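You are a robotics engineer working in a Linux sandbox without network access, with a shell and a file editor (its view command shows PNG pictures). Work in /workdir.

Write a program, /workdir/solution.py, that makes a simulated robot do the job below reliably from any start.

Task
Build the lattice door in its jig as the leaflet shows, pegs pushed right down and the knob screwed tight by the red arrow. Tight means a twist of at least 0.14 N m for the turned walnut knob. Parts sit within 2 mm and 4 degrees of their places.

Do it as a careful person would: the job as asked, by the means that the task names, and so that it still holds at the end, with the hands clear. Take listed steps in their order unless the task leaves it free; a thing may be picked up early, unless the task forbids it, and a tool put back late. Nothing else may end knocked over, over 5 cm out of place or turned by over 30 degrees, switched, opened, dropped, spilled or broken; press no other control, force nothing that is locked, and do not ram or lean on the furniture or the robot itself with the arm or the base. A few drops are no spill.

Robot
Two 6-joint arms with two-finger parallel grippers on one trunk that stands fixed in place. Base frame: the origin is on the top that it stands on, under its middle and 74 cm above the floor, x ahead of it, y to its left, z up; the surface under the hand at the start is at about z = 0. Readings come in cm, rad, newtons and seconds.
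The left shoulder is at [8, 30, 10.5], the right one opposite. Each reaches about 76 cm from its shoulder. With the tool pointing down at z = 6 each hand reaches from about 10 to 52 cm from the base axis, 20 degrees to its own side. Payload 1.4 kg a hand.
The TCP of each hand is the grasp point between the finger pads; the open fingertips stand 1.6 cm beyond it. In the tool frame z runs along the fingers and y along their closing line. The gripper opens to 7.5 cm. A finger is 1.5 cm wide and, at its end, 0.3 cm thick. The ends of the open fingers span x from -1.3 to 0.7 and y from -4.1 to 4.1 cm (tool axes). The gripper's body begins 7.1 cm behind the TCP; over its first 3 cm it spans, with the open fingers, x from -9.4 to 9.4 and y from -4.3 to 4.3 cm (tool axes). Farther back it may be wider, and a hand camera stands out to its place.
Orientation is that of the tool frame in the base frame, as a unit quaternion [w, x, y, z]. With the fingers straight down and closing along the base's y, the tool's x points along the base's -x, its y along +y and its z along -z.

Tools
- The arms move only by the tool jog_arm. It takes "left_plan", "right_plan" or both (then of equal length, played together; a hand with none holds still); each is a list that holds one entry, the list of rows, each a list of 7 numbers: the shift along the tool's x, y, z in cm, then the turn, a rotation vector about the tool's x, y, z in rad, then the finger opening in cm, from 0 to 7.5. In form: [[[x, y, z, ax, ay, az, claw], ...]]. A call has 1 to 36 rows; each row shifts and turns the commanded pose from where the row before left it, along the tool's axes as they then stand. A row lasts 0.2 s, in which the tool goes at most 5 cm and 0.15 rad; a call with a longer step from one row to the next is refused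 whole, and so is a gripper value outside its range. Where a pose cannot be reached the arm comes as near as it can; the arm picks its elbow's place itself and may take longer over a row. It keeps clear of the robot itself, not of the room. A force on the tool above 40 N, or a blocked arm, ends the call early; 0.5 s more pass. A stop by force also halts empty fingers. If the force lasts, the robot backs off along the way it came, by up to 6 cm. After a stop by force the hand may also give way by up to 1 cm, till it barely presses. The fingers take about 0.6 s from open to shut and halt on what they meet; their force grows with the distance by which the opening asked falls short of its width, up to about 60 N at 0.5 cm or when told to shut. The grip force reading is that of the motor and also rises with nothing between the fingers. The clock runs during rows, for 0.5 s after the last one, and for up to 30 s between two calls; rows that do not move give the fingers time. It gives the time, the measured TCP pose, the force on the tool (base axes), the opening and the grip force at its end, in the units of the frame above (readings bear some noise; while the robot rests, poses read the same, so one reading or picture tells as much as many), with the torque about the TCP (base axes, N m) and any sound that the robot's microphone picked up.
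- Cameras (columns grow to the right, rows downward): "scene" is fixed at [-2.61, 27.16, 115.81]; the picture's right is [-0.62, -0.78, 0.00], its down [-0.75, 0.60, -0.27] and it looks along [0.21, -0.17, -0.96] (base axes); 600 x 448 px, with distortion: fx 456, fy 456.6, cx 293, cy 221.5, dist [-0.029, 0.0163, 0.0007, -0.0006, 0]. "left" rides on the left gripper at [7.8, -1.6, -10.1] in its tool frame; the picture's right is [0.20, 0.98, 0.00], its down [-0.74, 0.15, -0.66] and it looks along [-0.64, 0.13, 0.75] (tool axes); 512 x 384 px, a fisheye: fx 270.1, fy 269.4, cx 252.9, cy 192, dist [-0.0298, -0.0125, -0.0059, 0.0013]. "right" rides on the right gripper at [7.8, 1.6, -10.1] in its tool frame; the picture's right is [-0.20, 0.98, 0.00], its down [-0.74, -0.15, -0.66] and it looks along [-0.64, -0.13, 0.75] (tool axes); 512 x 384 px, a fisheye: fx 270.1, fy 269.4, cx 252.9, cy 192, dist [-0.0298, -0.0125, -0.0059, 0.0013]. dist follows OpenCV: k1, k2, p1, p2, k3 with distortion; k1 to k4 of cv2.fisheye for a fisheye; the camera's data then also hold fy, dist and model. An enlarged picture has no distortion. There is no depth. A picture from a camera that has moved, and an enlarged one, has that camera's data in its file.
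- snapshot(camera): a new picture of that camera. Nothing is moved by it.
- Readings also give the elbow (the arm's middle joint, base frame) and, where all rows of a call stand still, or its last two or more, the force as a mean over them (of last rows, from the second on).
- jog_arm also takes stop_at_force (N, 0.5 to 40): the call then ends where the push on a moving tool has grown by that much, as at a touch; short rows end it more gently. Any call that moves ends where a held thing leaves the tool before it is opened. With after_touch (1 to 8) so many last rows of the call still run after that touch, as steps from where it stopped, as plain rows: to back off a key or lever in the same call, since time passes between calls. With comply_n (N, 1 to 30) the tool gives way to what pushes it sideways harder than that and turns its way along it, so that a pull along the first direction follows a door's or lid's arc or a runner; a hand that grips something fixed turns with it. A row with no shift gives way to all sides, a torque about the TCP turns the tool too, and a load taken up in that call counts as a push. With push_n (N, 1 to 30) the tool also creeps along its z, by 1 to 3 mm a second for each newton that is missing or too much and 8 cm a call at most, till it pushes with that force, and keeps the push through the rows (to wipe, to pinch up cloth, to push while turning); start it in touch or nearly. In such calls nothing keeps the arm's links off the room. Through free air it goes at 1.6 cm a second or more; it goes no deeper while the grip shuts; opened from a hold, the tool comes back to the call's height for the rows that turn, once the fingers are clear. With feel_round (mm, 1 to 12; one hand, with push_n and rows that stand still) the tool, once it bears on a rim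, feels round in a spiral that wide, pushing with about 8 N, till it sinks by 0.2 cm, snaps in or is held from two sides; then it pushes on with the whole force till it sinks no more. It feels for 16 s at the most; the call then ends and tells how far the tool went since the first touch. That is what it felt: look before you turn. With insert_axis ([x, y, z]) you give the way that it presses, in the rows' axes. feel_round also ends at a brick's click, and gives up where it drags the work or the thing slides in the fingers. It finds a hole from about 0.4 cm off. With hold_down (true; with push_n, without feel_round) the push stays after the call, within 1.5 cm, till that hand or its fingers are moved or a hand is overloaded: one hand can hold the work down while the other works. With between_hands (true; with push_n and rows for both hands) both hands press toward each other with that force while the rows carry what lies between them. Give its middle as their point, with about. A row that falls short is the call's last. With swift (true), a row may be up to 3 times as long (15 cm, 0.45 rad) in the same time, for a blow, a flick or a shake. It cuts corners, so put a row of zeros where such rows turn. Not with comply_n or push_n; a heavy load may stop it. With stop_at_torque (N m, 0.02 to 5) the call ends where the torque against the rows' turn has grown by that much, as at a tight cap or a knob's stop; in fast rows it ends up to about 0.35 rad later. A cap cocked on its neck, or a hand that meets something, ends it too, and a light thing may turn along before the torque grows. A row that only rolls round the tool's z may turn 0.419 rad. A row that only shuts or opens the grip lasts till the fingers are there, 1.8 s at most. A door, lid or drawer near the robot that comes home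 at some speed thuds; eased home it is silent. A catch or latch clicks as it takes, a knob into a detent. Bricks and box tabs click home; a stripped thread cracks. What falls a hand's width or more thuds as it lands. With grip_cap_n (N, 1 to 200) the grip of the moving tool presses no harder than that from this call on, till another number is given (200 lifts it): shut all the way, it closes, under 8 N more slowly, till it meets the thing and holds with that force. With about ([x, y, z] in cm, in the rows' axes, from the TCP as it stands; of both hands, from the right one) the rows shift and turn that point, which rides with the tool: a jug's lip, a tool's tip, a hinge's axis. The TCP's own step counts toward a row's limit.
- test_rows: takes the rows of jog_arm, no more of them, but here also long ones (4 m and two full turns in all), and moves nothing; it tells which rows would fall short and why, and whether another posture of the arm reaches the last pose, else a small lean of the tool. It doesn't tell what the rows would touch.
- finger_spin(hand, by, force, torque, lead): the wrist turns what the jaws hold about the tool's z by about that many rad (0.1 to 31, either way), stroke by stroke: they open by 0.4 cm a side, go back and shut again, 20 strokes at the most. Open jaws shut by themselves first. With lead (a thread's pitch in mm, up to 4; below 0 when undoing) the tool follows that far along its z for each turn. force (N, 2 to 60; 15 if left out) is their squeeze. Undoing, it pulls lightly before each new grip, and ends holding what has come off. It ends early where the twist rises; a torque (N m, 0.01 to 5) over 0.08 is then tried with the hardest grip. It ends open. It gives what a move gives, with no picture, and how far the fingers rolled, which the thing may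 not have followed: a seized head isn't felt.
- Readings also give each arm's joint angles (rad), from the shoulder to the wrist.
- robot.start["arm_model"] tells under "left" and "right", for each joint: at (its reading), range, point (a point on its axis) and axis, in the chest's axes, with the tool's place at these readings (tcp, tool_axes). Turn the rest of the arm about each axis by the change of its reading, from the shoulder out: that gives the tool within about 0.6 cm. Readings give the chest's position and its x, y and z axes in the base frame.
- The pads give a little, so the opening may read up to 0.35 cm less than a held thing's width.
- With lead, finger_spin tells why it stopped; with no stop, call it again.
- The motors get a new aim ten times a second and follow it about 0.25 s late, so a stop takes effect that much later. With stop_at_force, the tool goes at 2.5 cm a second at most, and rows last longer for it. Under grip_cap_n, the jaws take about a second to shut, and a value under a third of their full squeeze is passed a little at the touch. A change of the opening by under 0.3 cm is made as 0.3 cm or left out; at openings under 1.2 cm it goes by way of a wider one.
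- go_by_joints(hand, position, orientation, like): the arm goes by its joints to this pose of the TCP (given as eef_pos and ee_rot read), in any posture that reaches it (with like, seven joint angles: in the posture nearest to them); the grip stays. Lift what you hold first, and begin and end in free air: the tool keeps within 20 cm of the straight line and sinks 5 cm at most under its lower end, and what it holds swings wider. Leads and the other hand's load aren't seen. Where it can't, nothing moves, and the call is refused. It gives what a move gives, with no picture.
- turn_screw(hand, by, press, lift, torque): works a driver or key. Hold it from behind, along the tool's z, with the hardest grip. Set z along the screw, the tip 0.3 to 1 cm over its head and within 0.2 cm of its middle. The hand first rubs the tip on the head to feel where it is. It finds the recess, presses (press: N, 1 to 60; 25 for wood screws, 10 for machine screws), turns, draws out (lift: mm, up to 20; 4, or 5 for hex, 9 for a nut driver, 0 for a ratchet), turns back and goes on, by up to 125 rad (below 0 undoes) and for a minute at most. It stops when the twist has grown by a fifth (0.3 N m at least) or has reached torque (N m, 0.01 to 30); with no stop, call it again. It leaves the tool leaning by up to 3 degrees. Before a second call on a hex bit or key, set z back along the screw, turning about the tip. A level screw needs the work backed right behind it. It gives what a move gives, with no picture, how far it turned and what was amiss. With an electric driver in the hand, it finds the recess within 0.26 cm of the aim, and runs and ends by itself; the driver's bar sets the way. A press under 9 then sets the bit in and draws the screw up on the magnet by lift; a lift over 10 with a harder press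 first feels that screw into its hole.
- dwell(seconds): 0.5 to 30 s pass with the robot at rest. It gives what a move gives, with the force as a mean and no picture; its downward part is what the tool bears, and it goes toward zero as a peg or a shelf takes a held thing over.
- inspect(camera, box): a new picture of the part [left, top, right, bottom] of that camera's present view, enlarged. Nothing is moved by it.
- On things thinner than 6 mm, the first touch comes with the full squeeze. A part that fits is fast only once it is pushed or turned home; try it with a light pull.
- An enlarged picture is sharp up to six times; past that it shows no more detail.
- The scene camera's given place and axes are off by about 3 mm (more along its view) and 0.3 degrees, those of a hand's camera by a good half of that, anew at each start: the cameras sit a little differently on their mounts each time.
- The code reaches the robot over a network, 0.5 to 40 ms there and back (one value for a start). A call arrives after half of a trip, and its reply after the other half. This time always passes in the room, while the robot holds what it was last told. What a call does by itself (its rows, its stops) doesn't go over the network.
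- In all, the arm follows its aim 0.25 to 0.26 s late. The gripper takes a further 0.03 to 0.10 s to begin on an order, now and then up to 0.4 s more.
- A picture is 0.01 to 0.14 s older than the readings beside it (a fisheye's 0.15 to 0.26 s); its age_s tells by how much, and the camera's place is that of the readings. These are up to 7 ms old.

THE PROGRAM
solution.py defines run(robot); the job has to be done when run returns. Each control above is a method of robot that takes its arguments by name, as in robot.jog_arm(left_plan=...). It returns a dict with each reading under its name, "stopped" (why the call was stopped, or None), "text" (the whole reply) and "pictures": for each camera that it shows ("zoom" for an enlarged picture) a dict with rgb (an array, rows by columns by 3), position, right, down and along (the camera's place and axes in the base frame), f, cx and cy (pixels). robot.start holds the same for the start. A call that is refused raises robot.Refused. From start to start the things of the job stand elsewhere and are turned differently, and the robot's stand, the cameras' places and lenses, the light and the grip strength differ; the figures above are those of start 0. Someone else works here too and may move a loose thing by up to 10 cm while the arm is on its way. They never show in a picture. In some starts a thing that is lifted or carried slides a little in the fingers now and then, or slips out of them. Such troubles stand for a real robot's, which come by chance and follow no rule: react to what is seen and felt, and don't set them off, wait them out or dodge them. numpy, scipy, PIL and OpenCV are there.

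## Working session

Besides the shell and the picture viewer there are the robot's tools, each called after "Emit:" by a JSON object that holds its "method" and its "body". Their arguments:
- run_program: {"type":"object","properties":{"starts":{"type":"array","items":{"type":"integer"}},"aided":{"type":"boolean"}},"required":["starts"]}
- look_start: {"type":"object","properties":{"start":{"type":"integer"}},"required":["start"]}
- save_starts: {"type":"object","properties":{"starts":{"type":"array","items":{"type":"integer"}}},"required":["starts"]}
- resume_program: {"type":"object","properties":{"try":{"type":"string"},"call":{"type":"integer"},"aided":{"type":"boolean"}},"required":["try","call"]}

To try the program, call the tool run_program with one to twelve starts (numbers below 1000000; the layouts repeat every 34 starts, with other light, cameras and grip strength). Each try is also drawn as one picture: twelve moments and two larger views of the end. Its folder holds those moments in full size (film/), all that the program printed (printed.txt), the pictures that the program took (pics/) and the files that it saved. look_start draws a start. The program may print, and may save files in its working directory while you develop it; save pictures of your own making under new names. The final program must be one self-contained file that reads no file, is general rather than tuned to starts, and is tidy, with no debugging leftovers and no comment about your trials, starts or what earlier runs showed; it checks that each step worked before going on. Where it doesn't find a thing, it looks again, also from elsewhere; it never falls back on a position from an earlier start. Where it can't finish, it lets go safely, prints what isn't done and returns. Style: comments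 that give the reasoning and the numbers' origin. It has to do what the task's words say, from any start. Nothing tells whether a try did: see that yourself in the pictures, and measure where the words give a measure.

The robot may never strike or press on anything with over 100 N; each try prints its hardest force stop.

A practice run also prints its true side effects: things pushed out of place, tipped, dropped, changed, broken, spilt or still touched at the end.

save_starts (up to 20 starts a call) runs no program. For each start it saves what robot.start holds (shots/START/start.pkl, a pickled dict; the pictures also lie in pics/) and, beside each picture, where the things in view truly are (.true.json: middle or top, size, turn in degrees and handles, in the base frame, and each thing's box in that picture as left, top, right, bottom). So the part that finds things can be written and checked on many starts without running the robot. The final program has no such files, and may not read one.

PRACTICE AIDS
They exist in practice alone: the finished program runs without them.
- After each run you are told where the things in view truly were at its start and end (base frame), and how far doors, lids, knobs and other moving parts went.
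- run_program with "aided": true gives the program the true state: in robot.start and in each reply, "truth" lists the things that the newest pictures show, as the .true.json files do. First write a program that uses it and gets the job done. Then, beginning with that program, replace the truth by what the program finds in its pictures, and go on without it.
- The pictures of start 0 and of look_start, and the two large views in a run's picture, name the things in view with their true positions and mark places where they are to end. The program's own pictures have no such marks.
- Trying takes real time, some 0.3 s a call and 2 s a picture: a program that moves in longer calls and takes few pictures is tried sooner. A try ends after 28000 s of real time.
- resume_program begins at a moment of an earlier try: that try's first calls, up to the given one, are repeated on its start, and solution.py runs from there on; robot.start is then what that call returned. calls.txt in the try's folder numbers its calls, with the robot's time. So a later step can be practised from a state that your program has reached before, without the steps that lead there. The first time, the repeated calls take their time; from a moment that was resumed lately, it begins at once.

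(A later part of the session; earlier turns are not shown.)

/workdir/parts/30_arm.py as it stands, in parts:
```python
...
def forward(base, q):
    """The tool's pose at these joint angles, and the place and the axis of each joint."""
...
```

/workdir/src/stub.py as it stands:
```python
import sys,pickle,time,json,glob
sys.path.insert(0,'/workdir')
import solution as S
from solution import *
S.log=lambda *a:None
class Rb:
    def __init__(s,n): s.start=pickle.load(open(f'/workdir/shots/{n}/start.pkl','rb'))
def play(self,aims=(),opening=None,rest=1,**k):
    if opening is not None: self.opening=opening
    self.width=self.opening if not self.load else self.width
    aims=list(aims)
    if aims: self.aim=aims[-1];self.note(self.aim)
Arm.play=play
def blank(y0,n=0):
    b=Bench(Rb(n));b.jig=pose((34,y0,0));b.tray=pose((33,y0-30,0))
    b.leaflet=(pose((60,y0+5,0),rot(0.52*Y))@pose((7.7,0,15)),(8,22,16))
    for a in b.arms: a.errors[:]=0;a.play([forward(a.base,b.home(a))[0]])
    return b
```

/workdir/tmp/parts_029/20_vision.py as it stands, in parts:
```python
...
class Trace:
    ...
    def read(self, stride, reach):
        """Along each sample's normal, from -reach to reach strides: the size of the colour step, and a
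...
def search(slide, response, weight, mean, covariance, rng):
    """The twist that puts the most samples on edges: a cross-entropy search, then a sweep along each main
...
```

View /workdir/tmp/m.png

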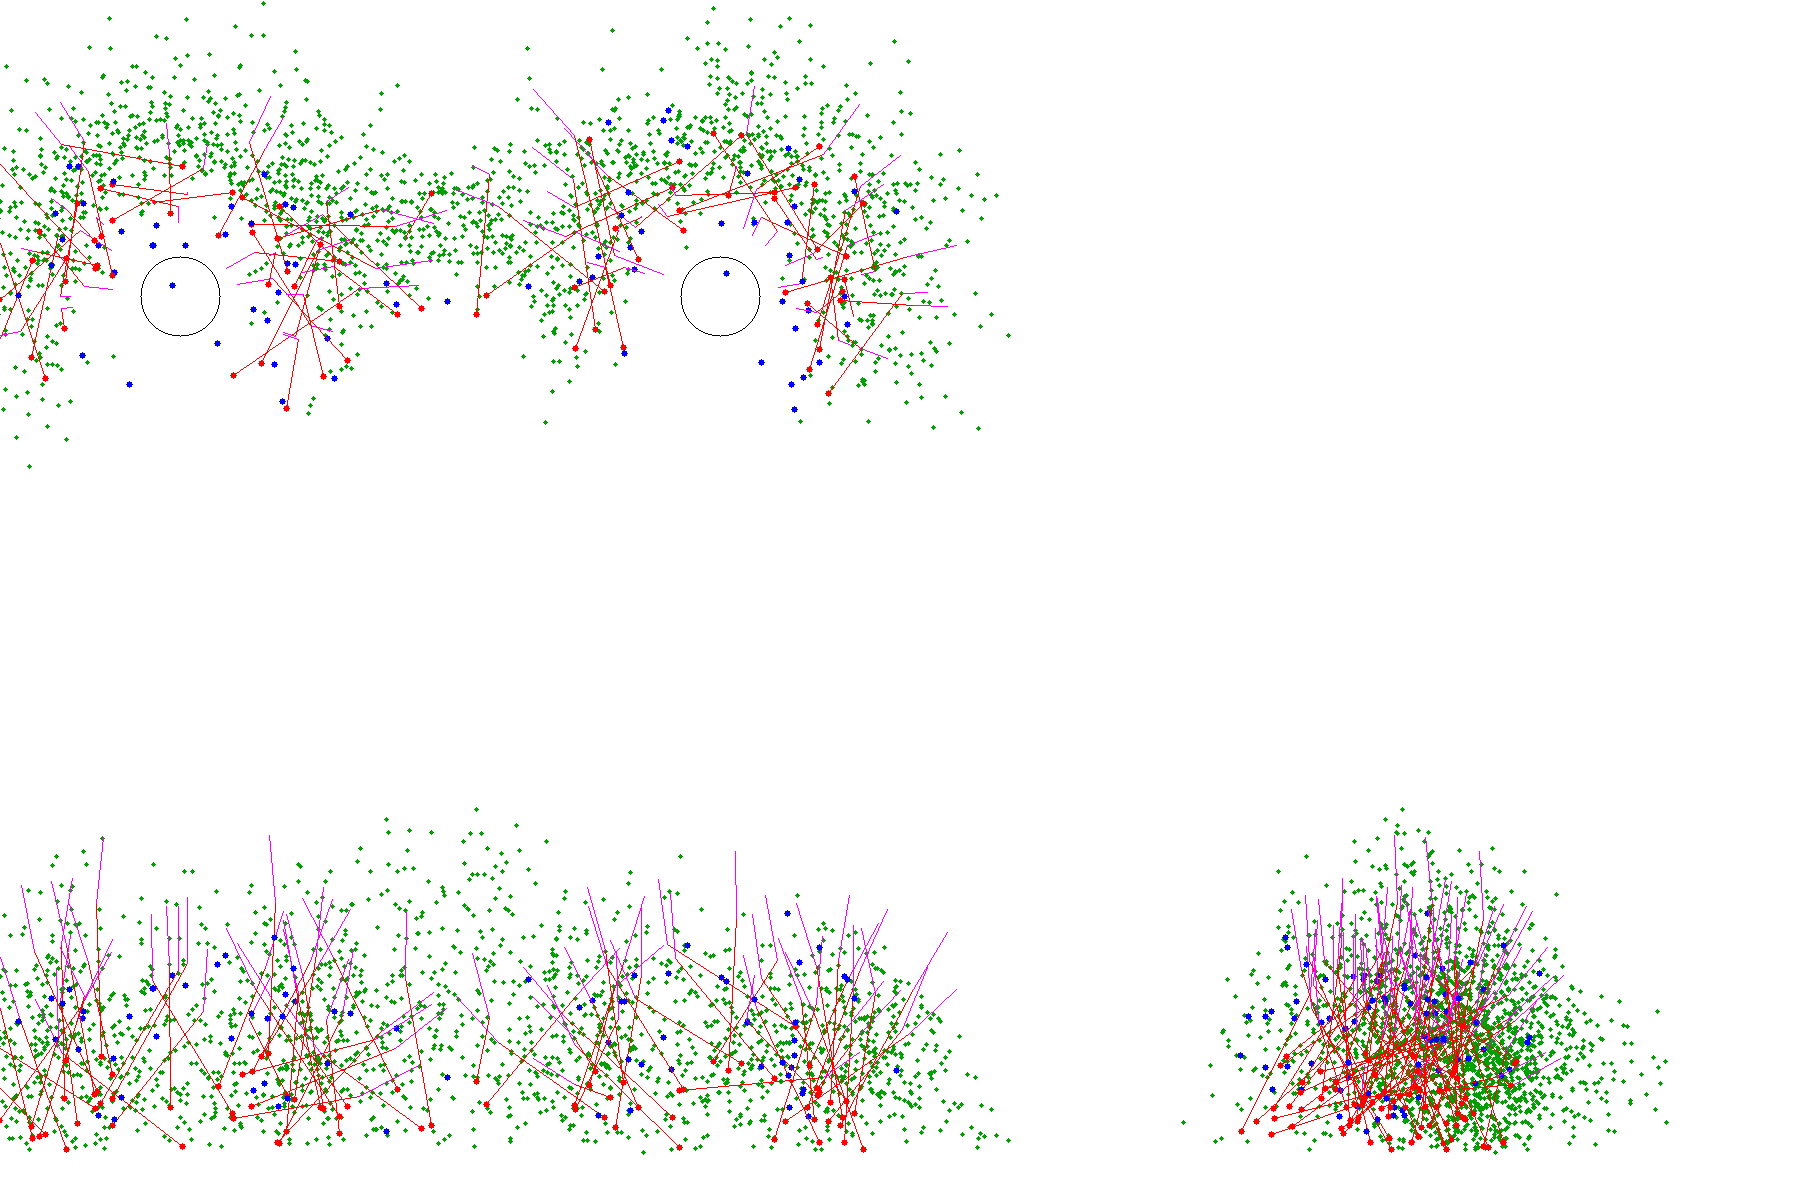

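```bash
cd /workdir/tmp; cat > an13c.py <<'E'
exec(open('an13.py').read().split("import collections")[0])
from scipy.optimize import minimize
T=[];Pl=[];B=[];y=[];sh=[]
for bad,c,m,q,name,t in body:
    arm=R if name=='right' else L
    tool,places,axes=forward(arm.base,q);T.append(tool);Pl.append(places);B.append(arm.base);y.append(bad)
    sh.append(float(re.search(r'short by ([0-9.]+)',t).group(1)) if bad else 0)
T,Pl,B,y,sh=map(np.array,(T,Pl,B,y,sh))
def seg(p,a,b):
    d=b-a;t=np.clip(np.sum((p-a)*d,-1)/np.sum(d*d,-1),0,1);return np.linalg.norm(p-a-t[...,None]*d,axis=-1)
def feats(p):
    K=4
    S_=p[:4*K].reshape(K,4);h,px,rp,ph,ru,pxt=p[4*K:]
    c=np.einsum('nij,kj->nki',T[:,:3,:3],S_[:,:3]*[1,0,1])+T[:,None,:3,3]
    c=np.concatenate([c[:,:1]*(1-s)+c[:,1:2]*s for s in (0,.25,.5,.75,1)]+[c[:,2:]],1);r=np.r_[np.linspace(S_[0,3],S_[1,3],5),S_[2:,3]]
    b0=B*[1,1,0]
    d1=seg(c,b0[:,None],(b0+h*Z)[:,None])-r
    d2=seg(c,np.array([px,0,0.]),np.array([pxt,0,60]))-r-rp
    d3=seg(c,Pl[:,1][:,None],Pl[:,2][:,None])-r-ru
    return np.stack([d1,d2,d3],-1)
def loss(p,w=0.5):
    d=feats(p).reshape(len(y),-1).min(1)
    return np.sum(np.logaddexp(0,np.where(y,d,-d)/w)*np.where(y,2,1))
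best=None
rng=np.random.default_rng(0)
for k in range(8):
    p=np.array([-4.4,0,-16,8, -2,0,-2,8, 8,0,-10,5, -8,0,-7,6, 10,-2,1,0,0,-4.])+rng.normal(0,1.0*(k>0),22)
    for w in (1,.4): p=minimize(loss,p,args=(w,),method='Powell',options=dict(maxfev=3000)).x
    d=feats(p).reshape(len(y),-1);dm=d.min(1)
    print(round(loss(p,.4),1),'missed',np.sum(y&(dm>0)),'false',np.sum(~y&(dm<0)),np.round(p,1),np.bincount(d.argmin(1)[y],minlength=21).reshape(7,3).T.tolist(),np.sort(dm[y])[-4:].round(1))
E
timeout 300 python3 an13c.py
```

```text
221.8 missed 21 false 40 [ 4.30e+00  0.00e+00 -1.12e+01  1.17e+01 -2.30e+00  0.00e+00 -5.90e+00  1.52e+01  1.01e+01  0.00e+00 -1.09e+01  8.10e+00 -1.36e+01  0.00e+00 -3.70e+00  6.70e+00  4.80e+00 -6.10e+00  4.80e+00
  0.00e+00 -4.00e+00 -8.99e+12] [[3, 0, 4, 4, 57, 5, 3], [0, 0, 0, 0, 10, 2, 1], [1, 0, 0, 2, 4, 6, 0]] [1.3 1.4 1.4 2.2]
286.9 missed 25 false 56 [  0.1   0.4 -13.6  12.3  -3.2  -0.9  -6.4  14.9   5.8  -0.2 -11.5  10.5 -14.5   0.4  -0.8   3.5  -9.1   0.5  -0.1   1.5  -2.1 -31.8] [[0, 0, 0, 0, 8, 1, 1], [0, 0, 0, 0, 7, 2, 0], [3, 8, 12, 2, 43, 15, 0]] [2.4 2.7 2.9 3. ]
213.6 missed 18 false 42 [ -1.2  -0.3  -8.4  15.   -2.7   1.3  -4.2   8.2   8.5   0.7 -11.6   9.5  -3.6   0.7  -4.8  14.9   3.8  -5.5   3.8  -0.5  -3.4 -86.5] [[15, 0, 0, 0, 0, 8, 34], [0, 0, 0, 0, 0, 2, 9], [16, 0, 0, 0, 0, 9, 9]] [1.3 1.3 1.7 1.8]
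225.8 missed 21 false 45 [ -1.2   1.3  -8.7  15.3  -3.5   0.7  -4.   14.7   8.9  -1.3 -11.7   9.5 -14.4   2.   -7.9   6.4   3.2   0.9  -2.    0.6  -3.6 -38.9] [[15, 1, 1, 1, 30, 8, 2], [1, 0, 0, 0, 4, 2, 0], [20, 1, 2, 1, 3, 10, 0]] [1.3 1.4 1.8 2.5]
228.5 missed 20 false 40 [ 8.200e+00  1.700e+00 -1.130e+01  9.600e+00 -2.800e+00 -7.000e-01 -5.800e+00  1.540e+01  8.200e+00 -6.000e-01 -1.130e+01  3.600e+00 -7.500e+00  1.000e+00 -7.200e+00  3.300e+00  4.900e+00 -6.400e+00
  4.700e+00  6.000e-01 -4.000e+00 -1.453e+14] [[8, 1, 2, 6, 62, 0, 0], [2, 0, 0, 0, 9, 0, 0], [6, 0, 1, 1, 4, 0, 0]] [1.2 1.4 1.4 1.8]
237.7 missed 24 false 42 [  0.2   0.1  -9.6  14.3  -3.6  -0.8  -3.7  14.5  10.4   1.2 -11.1   7.9 -14.6  -1.4  -8.4   5.    6.3   1.5  -2.3  -1.   -3.8 -38.5] [[25, 4, 4, 3, 41, 7, 1], [1, 0, 0, 0, 4, 2, 0], [1, 0, 0, 1, 0, 8, 0]] [1.5 1.6 1.8 2.8]
223.0 missed 22 false 45 [-3.000e-01  1.300e+00 -1.680e+01  1.280e+01 -3.200e+00  1.200e+00 -5.000e+00  1.480e+01  9.100e+00  4.000e-01 -1.040e+01  8.900e+00 -1.070e+01 -4.000e-01 -1.010e+01  8.800e+00  6.800e+00 -6.200e+00
  4.600e+00  1.000e-01 -3.900e+00 -5.075e+13] [[2, 0, 6, 15, 52, 8, 1], [0, 0, 0, 0, 9, 2, 0], [0, 0, 0, 0, 0, 7, 0]] [1.3 1.7 1.7 2.1]
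217.1 missed 19 false 41 [-1.000e+00 -1.500e+00 -8.400e+00  1.530e+01 -6.800e+00 -2.400e+00 -4.200e+00  1.220e+01  9.500e+00 -2.000e-01 -1.150e+01  8.900e+00 -3.400e+00 -1.500e+00 -4.700e+00  1.510e+01  3.300e+00 -5.200e+00
  3.400e+00  4.000e-01 -3.900e+00 -8.971e+13] [[17, 0, 0, 0, 3, 8, 33], [0, 0, 0, 0, 0, 2, 8], [16, 0, 0, 0, 0, 8, 7]] [1.3 1.4 1.7 1.9]
```

```bash
cd /workdir; sed -n '76,135p' runs/031_start22/log.txt | sed 's/  */ /g;s/\[ /[/g;s/ \]/]/g;s/ sd .*//' | cut -c1-130
```

```text
 187 SYNC left [0.069 0.113 0.025 0.03 -0.316 -0.579]
 190 watched True
 190 attempt 0 [1 -1 1] [0. 0. 0. 0. 0. 0.]
 192 align 0.70 345 [0.024 0.056 0.043] [0.008 0.006 0.013 0.047 0.069 0.024]
 193 side 0.44 891 [-0.039 0.051 -0.058] eye [0.771 -0.405 0.492]
 193 hold 0.62 240 [-0.044 0.003 -0.038 0.02 -0.082 -0.008]
 193 hold 0.58 453 [0.009 0.001 0. 0.407 -0.02 0.008]
 196 align 0.71 325 [0.002 0.019 -0.011] [0.007 0.006 0.012 0.046 0.067 0.023]
 196 hold 0.54 197 [-0.002 0.001 0.018 -0.439 -0.002 -0.014]
 196 above [-3.3 1. 6.5] far [0. 16.1] roll -0.2
 197 [-2.5 -2.5 2.8] far [-3.5 11.5] roll 0.2
 198 [2.9 -3.2 3.1] far [-2.8 8.5] roll 0.1
 199 [2.4 -4.2 3.6] far [-3.2 3.] roll 0.3
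 199 [1.9 -3.4 3.6] far [-2.7 3.] roll 0.5
 200 [2.2 -3.5 3.2] far [-3.8 2.9] roll 0.7
 202 align 0.72 245 [0.034 0.051 0.021] [0.006 0.006 0.011 0.049 0.072 0.032]
 203 side 0.41 822 [-0.009 0.02 -0.002] eye [0.744 -0.395 0.54]
 203 hold 0.58 218 [-0.006 0. -0.01 0.005 -0.073 0.037]
 203 hold 0.54 416 [0.007 -0.001 0. 0.29 0.041 -0.031]
 203 seen [0.5 -5.1 3.6] far [-5.1 3.7] roll 0.6
 205 [0.8 -3.2 3.9] far [-3.4 3.] roll 0.6
 206 align 0.70 249 [-0.026 -0.06 0.02] [0.006 0.006 0.011 0.048 0.069 0.032]
 208 side 0.41 822 [-0.002 0.003 -0.005] eye [0.746 -0.393 0.538]
 208 hold 0.57 227 [0.026 0.003 -0.003 -0.034 -0.012 0.094]
 208 hold 0.54 424 [-0.025 -0.007 -0.007 0.047 0.072 -0.062]
 208 seen [0.1 -4.2 3.6] far [-4.8 3.6] roll 0.8
 209 [-0.1 0.6 18.7] far [-0.1 20.5] roll 0.0
 209 attempt 1 [-1 -1 1] [0.111 0.033 0.093 0.224 -0.065 0.01]
 211 align 0.71 326 [-0.003 0.008 -0.002] [0.007 0.006 0.012 0.046 0.067 0.024]
 212 side 0.42 891 [-0.003 -0.004 -0.001] eye [0.765 -0.401 0.504]
 212 hold 0.61 238 [-0.005 0.002 -0. -0.108 -0.039 -0.051]
 212 hold 0.57 436 [0.006 0.002 0.001 0.225 0.01 -0.008]
 214 align 0.69 339 [-0.054 -0.03 -0.003] [0.007 0.006 0.011 0.046 0.065 0.025]
 214 hold 0.54 197 [-0.001 -0.001 0.017 -0.389 0.048 0.008]
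 215 above [-3.1 -2. 9.2] far [-1.8 18.7] roll 0.5
 216 [-3.2 -2. 2.1] far [-3.3 11.2] roll 0.3
 217 [0. -2.9 2.1] far [-3. 10.5] roll 0.2
 218 [-0.1 -3.3 1.9] far [-3.4 4.8] roll 0.3
 219 [0.3 -1.8 2.4] far [-2.6 4.6] roll 0.2
 220 [-1. -3. 1.4] far [-3.2 5.] roll 0.3
 221 [-1.5 -3.2 1.6] far [-4.7 4.8] roll 0.4
 222 [0.9 1.4 18.2] far [0.3 18.4] roll -0.5
 222 attempt 2 [1 -1 1] [0.088 0.149 0.004 -0.062 0.164 0.179]
 224 align 0.70 319 [0.047 0.043 0.003] [0.007 0.006 0.012 0.046 0.07 0.024]
 225 side 0.43 879 [-0.01 0.004 -0.001] eye [0.765 -0.409 0.497]
 225 hold 0.60 243 [-0.016 0.002 -0.028 0.007 0.685 -0.079]
 225 hold 0.57 440 [0.012 0.001 0.004 0.253 0.044 -0.049]
 228 align 0.72 313 [-0.013 0.028 0.004] [0.007 0.006 0.012 0.048 0.065 0.025]
 228 hold 0.55 197 [0. -0.003 0.02 -0.3 0.025 0.03]
 228 above [-4.1 -1.2 10.8] far [-0.7 18.5] roll 0.2
 229 [-3.3 -1.4 0.] far [-1.4 9.8] roll 0.0
 230 [3. -1. 0.1] far [-1.2 6.8] roll -0.0
 230 [2.7 -1.4 1.] far [-0.8 1.9] roll 0.1
 231 [2.6 -0.5 1.4] far [-0.4 0.9] roll 0.1
 232 [1.5 -2.1 1.1] far [-1.3 1.5] roll 0.2
 234 align 0.69 249 [0.009 -0.033 0.028] [0.006 0.005 0.011 0.047 0.076 0.031]
 235 side 0.41 836 [-0.011 0.006 -0.002] eye [0.74 -0.393 0.546]
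 235 hold 0.57 218 [-0.008 0.002 -0.017 -0.061 -0.027 -0.004]
 235 hold 0.55 416 [0.008 -0.002 -0. 0.282 -0.008 0.001]
 235 seen [0.5 -2.9 1.3] far [-2.8 2.3] roll 0.3
```

```bash
cd /workdir; sed -n '283,315p;343,362p' runs/031_start22/log.txt | sed 's/  */ /g;s/\[ /[/g;s/ \]/]/g;s/ sd .*//' | cut -c1-130; sed -n 158,194p runs/031_start14/log.txt | sed 's/  */ /g;s/\[ /[/g;s/ \]/]/g;s/ sd .*//' | cut -c1-130
```

```text
 370 attempt 0 [1 1 1] [0. 0. 0. 0. 0. 0.]
 372 align 0.70 618 [0.039 0.033 0.031] [0.006 0.006 0.011 0.049 0.055 0.023]
 373 side 0.52 1161 [0.196 -0.027 0.314] eye [-0.202 -0.813 0.546]
 373 hold 0.64 220 [0.014 -0.008 0.033 -0.157 -0.335 0.148]
 373 hold 0.65 400 [-0.007 -0.02 -0.016 -0.004 0.147 -0.193]
 376 align 0.69 563 [0.007 -0.021 0.007] [0.006 0.007 0.013 0.056 0.048 0.023]
 376 hold 0.70 176 [-0.009 -0.001 -0.019 -0.027 0.08 -0.041]
 376 above [-2.6 -2.5 12.6] far [-2.7 23.3] roll 0.2
 377 [-2. -2.9 3.8] far [-3.8 14.9] roll -0.5
 378 [1.6 -3.3 3.7] far [-3.5 15.2] roll -0.2
 379 [2. -2.2 5.] far [-3.3 5.6] roll -0.8
 380 [1.9 -1.7 5.4] far [-2.6 5.2] roll -1.0
 381 [1.4 -2.8 5.3] far [-3.2 5.5] roll -0.9
 383 [1.5 -2.3 5.3] far [-2.2 5.9] roll -0.7
 384 [-0.5 -0.6 17.5] far [-1.3 20.1] roll -0.2
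 384 attempt 1 [-1 1 1] [0.063 -0.002 -0.083 -0.147 0.36 0.156]
 386 align 0.68 527 [-0.021 -0.064 -0.022] [0.007 0.007 0.013 0.06 0.075 0.025]
 387 side 0.54 1046 [0.035 0.025 -0.017] eye [-0.201 -0.803 0.561]
 387 hold 0.61 221 [0.006 -0.004 -0.016 -0.032 -0.159 0.134]
 387 hold 0.63 398 [-0.011 0.002 0.004 0.169 0.127 -0.223]
 390 align 0.69 632 [0.004 0.069 -0.032] [0.007 0.006 0.009 0.047 0.066 0.024]
 390 hold 0.66 177 [0.006 0.001 0.016 0.179 -0.048 0.022]
 390 above [-3.9 -1.5 12.8] far [-2.1 25.] roll -0.2
 391 [-3.9 -2.6 2.5] far [-3.5 15.8] roll -0.4
 392 [2.2 -3. 2.6] far [-3.2 13.5] roll -0.4
 393 [2.3 -3.2 4.8] far [-4. 6.8] roll 0.0
 394 [1. 0.2 4.4] far [-1.8 6.5] roll 0.2
 395 [0.5 -2.5 3.5] far [-3.4 6.3] roll -0.8
 397 [-1.1 -2. 4.3] far [-3.3 6.4] roll -0.5
 398 [1.8 0.2 18.8] far [-0.7 17.] roll 0.0
 398 attempt 2 [1 1 1] [-0.071 -0.002 -0.119 -0.037 -0.025 -0.136]
 400 align 0.68 552 [0.027 0.038 0.015] [0.007 0.007 0.013 0.059 0.075 0.025]
 401 side 0.53 1052 [-0. -0.003 -0.002] eye [-0.189 -0.802 0.567]
 426 attempt 4 [1 1 1] [0.047 0.116 0.204 -0.141 -0.337 -0.084]
 428 align 0.68 565 [-0.017 -0.023 -0.03] [0.007 0.007 0.011 0.053 0.07 0.025]
 429 side 0.54 1048 [-0.003 0.004 0.] eye [-0.188 -0.809 0.558]
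 429 hold 0.60 215 [0.001 -0.007 -0.027 -0.094 0.334 0.151]
 429 hold 0.62 393 [-0.004 0.003 0.003 -0.029 0.093 -0.14]
 431 align 0.69 556 [0.018 -0.004 0.031] [0.007 0.007 0.011 0.054 0.062 0.024]
 431 hold 0.69 176 [0.003 0.001 0.009 0.079 -0.021 -0.002]
 432 above [-3.1 -2.4 11.3] far [-2.7 22.6] roll 0.1
 433 [-2.9 -1.1 -0.6] far [-1.7 11.1] roll 0.1
 434 [1.2 -1.1 -0.1] far [-1. 10.6] roll 0.3
 435 [1.9 0.4 -0.1] far [-0.4 1.] roll -0.1
 436 [2. 1.6 0.4] far [1.3 -0.1] roll -0.1
 437 [1. -0.2 -0.1] far [0.1 -0.1] roll -0.3
 438 align 0.64 346 [-0.053 0.023 0.03] [0.005 0.007 0.016 0.08 0.089 0.028]
 439 side 0.54 939 [-0.006 0.006 0.001] eye [-0.186 -0.773 0.607]
 439 hold 0.57 204 [-0. -0.006 0.013 -0.105 0.021 0.121]
 439 hold 0.61 381 [-0.001 0.005 0.002 -0.034 0.058 -0.102]
 439 seen [0.6 -0.2 -0.1] far [0.2 -0.1] roll -0.1
 440 [0.4 -0. 0.3] far [0.4 0.3] roll -0.2
 447 refit plain stile 0.62 477 [0.522 -0.719 0.073] [0.044 0.019]
 322 attempt 0 [1 1 1] [0. 0. 0. 0. 0. 0.]
 324 align 0.70 517 [0.087 -0.031 0.096] [0.006 0.008 0.008 0.071 0.061 0.024]
 325 side 0.61 746 [0.076 0.003 0.064] eye [0.203 0.821 0.533]
 325 hold 0.67 250 [0.026 -0.005 -0.004 -0.059 0.097 -0.071]
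 325 hold 0.63 426 [-0.036 0.011 0.008 -0.027 0.042 -0.06]
 328 align 0.71 439 [-0.048 -0.084 0.053] [0.006 0.008 0.009 0.068 0.061 0.027]
 328 hold 0.65 176 [-0.005 -0.006 -0.001 -0.507 0.007 0.028]
 328 above [-3.3 -3.3 11.1] far [-4. 22.7] roll -0.3
 329 [-3.6 -2.8 2.9] far [-3.6 15.3] roll -0.2
 331 [3. -2.8 3.3] far [-3.1 13.6] roll -0.3
 332 [2.4 -3. 5.9] far [-3.2 7.2] roll -0.4
 333 [1.3 -0.4 6.2] far [-2. 7.1] roll -0.1
 334 [0.7 -1.2 5.9] far [-2.4 6.7] roll -0.4
 336 [-0.2 -2.3 6.7] far [-2.1 7.1] roll -0.4
 338 [0.8 -1.3 21.6] far [-1.7 19.8] roll -0.4
 338 attempt 1 [-1 1 1] [0.004 0.008 -0.027 -0.036 0.022 -0.108]
 340 align 0.62 511 [0.032 0.073 0.008] [0.007 0.008 0.008 0.068 0.063 0.025]
 341 side 0.51 719 [-0.003 0.011 -0.008] eye [0.207 0.812 0.546]
 341 hold 0.67 250 [-0. -0.006 0.021 0.209 0.912 0.024]
 341 hold 0.66 430 [0.003 0.011 0.008 0.32 -0.033 0.053]
 344 align 0.62 524 [0.056 -0.009 0.048] [0.007 0.008 0.008 0.066 0.059 0.025]
 344 hold 0.66 179 [-0.003 -0. -0.007 -0.569 -0.025 0.011]
 344 above [-4.1 -1.2 10.5] far [-2.3 22.3] roll -0.0
 345 [-3.8 -1.1 0.3] far [-2.3 12.9] roll -0.0
 346 [0.4 -0.9 0.4] far [-1.7 11.8] roll 0.1
 347 [0.4 -1.2 -0.1] far [-1.4 1.2] roll 0.1
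 348 [0.1 0.1 -0.3] far [0.8 0.5] roll 0.2
 349 [-0. -0.4 -0.3] far [-1. 0.2] roll -0.1
 351 align 0.58 328 [0.003 -0.027 0.081] [0.005 0.008 0.011 0.084 0.066 0.028]
 352 side 0.55 606 [-0.008 0.011 0.004] eye [0.193 0.78 0.596]
 352 hold 0.67 223 [-0.013 -0.008 -0.002 0.113 -0.037 -0.135]
 352 hold 0.61 402 [0.015 0.014 0.008 0.31 -0.056 0.068]
 352 seen [-0.5 -0. 0.4] far [-0.6 0.6] roll 0.6
 353 [-0.1 -0. 0.9] far [-0.4 0.9] roll -0.1
 361 refit studded stile 0.62 359 [0.174 -0.465 0.058] [0.043 0.021]
 361 refit rail 0.55 370 [0.638 -0.716 0.029] [0.05 0.016]
 361 review 0.53 384 1 [[0.5, 0.9, -1.9], [0.5, 1.1, -1.4]]
```

```bash
cd /workdir; rm -rf tmp/parts_033; cp -r parts tmp/parts_033; python3 - <<'E'
exec(open('/workdir/src/ed.py').read())
print(open('/workdir/src/ed.py').read())
E
grep -n "STOP\|stopped" -h runs/02*/log.txt | cut -c1-220 | sort -k4 | awk '{k=$4$5$6$7$8; if(!(k in s)){s[k]=1;print}}' | head -20
```

```text
def sub(f,a,b):
    s=open('/workdir/parts/'+f).read();assert s.count(a)==1,(f,a,s.count(a));open('/workdir/parts/'+f,'w').write(s.replace(a,b))
def between(f,a,z,b):
    s=open('/workdir/parts/'+f).read();assert s.count(a)==1,(f,a,s.count(a));i=s.index(a);j=s.index(z,i+1) if z else len(s);open('/workdir/parts/'+f,'w').write(s[:i]+b+s[j:])

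72: 152   STOP left stopped in row 6 (left hand): the held thing left the tool; the commanded pose is now the measured one
73: 152 TROUBLE the left arm was stopped: stopped in row 6 (left hand): the held thing left the tool; the commanded pose is now the measured one
```

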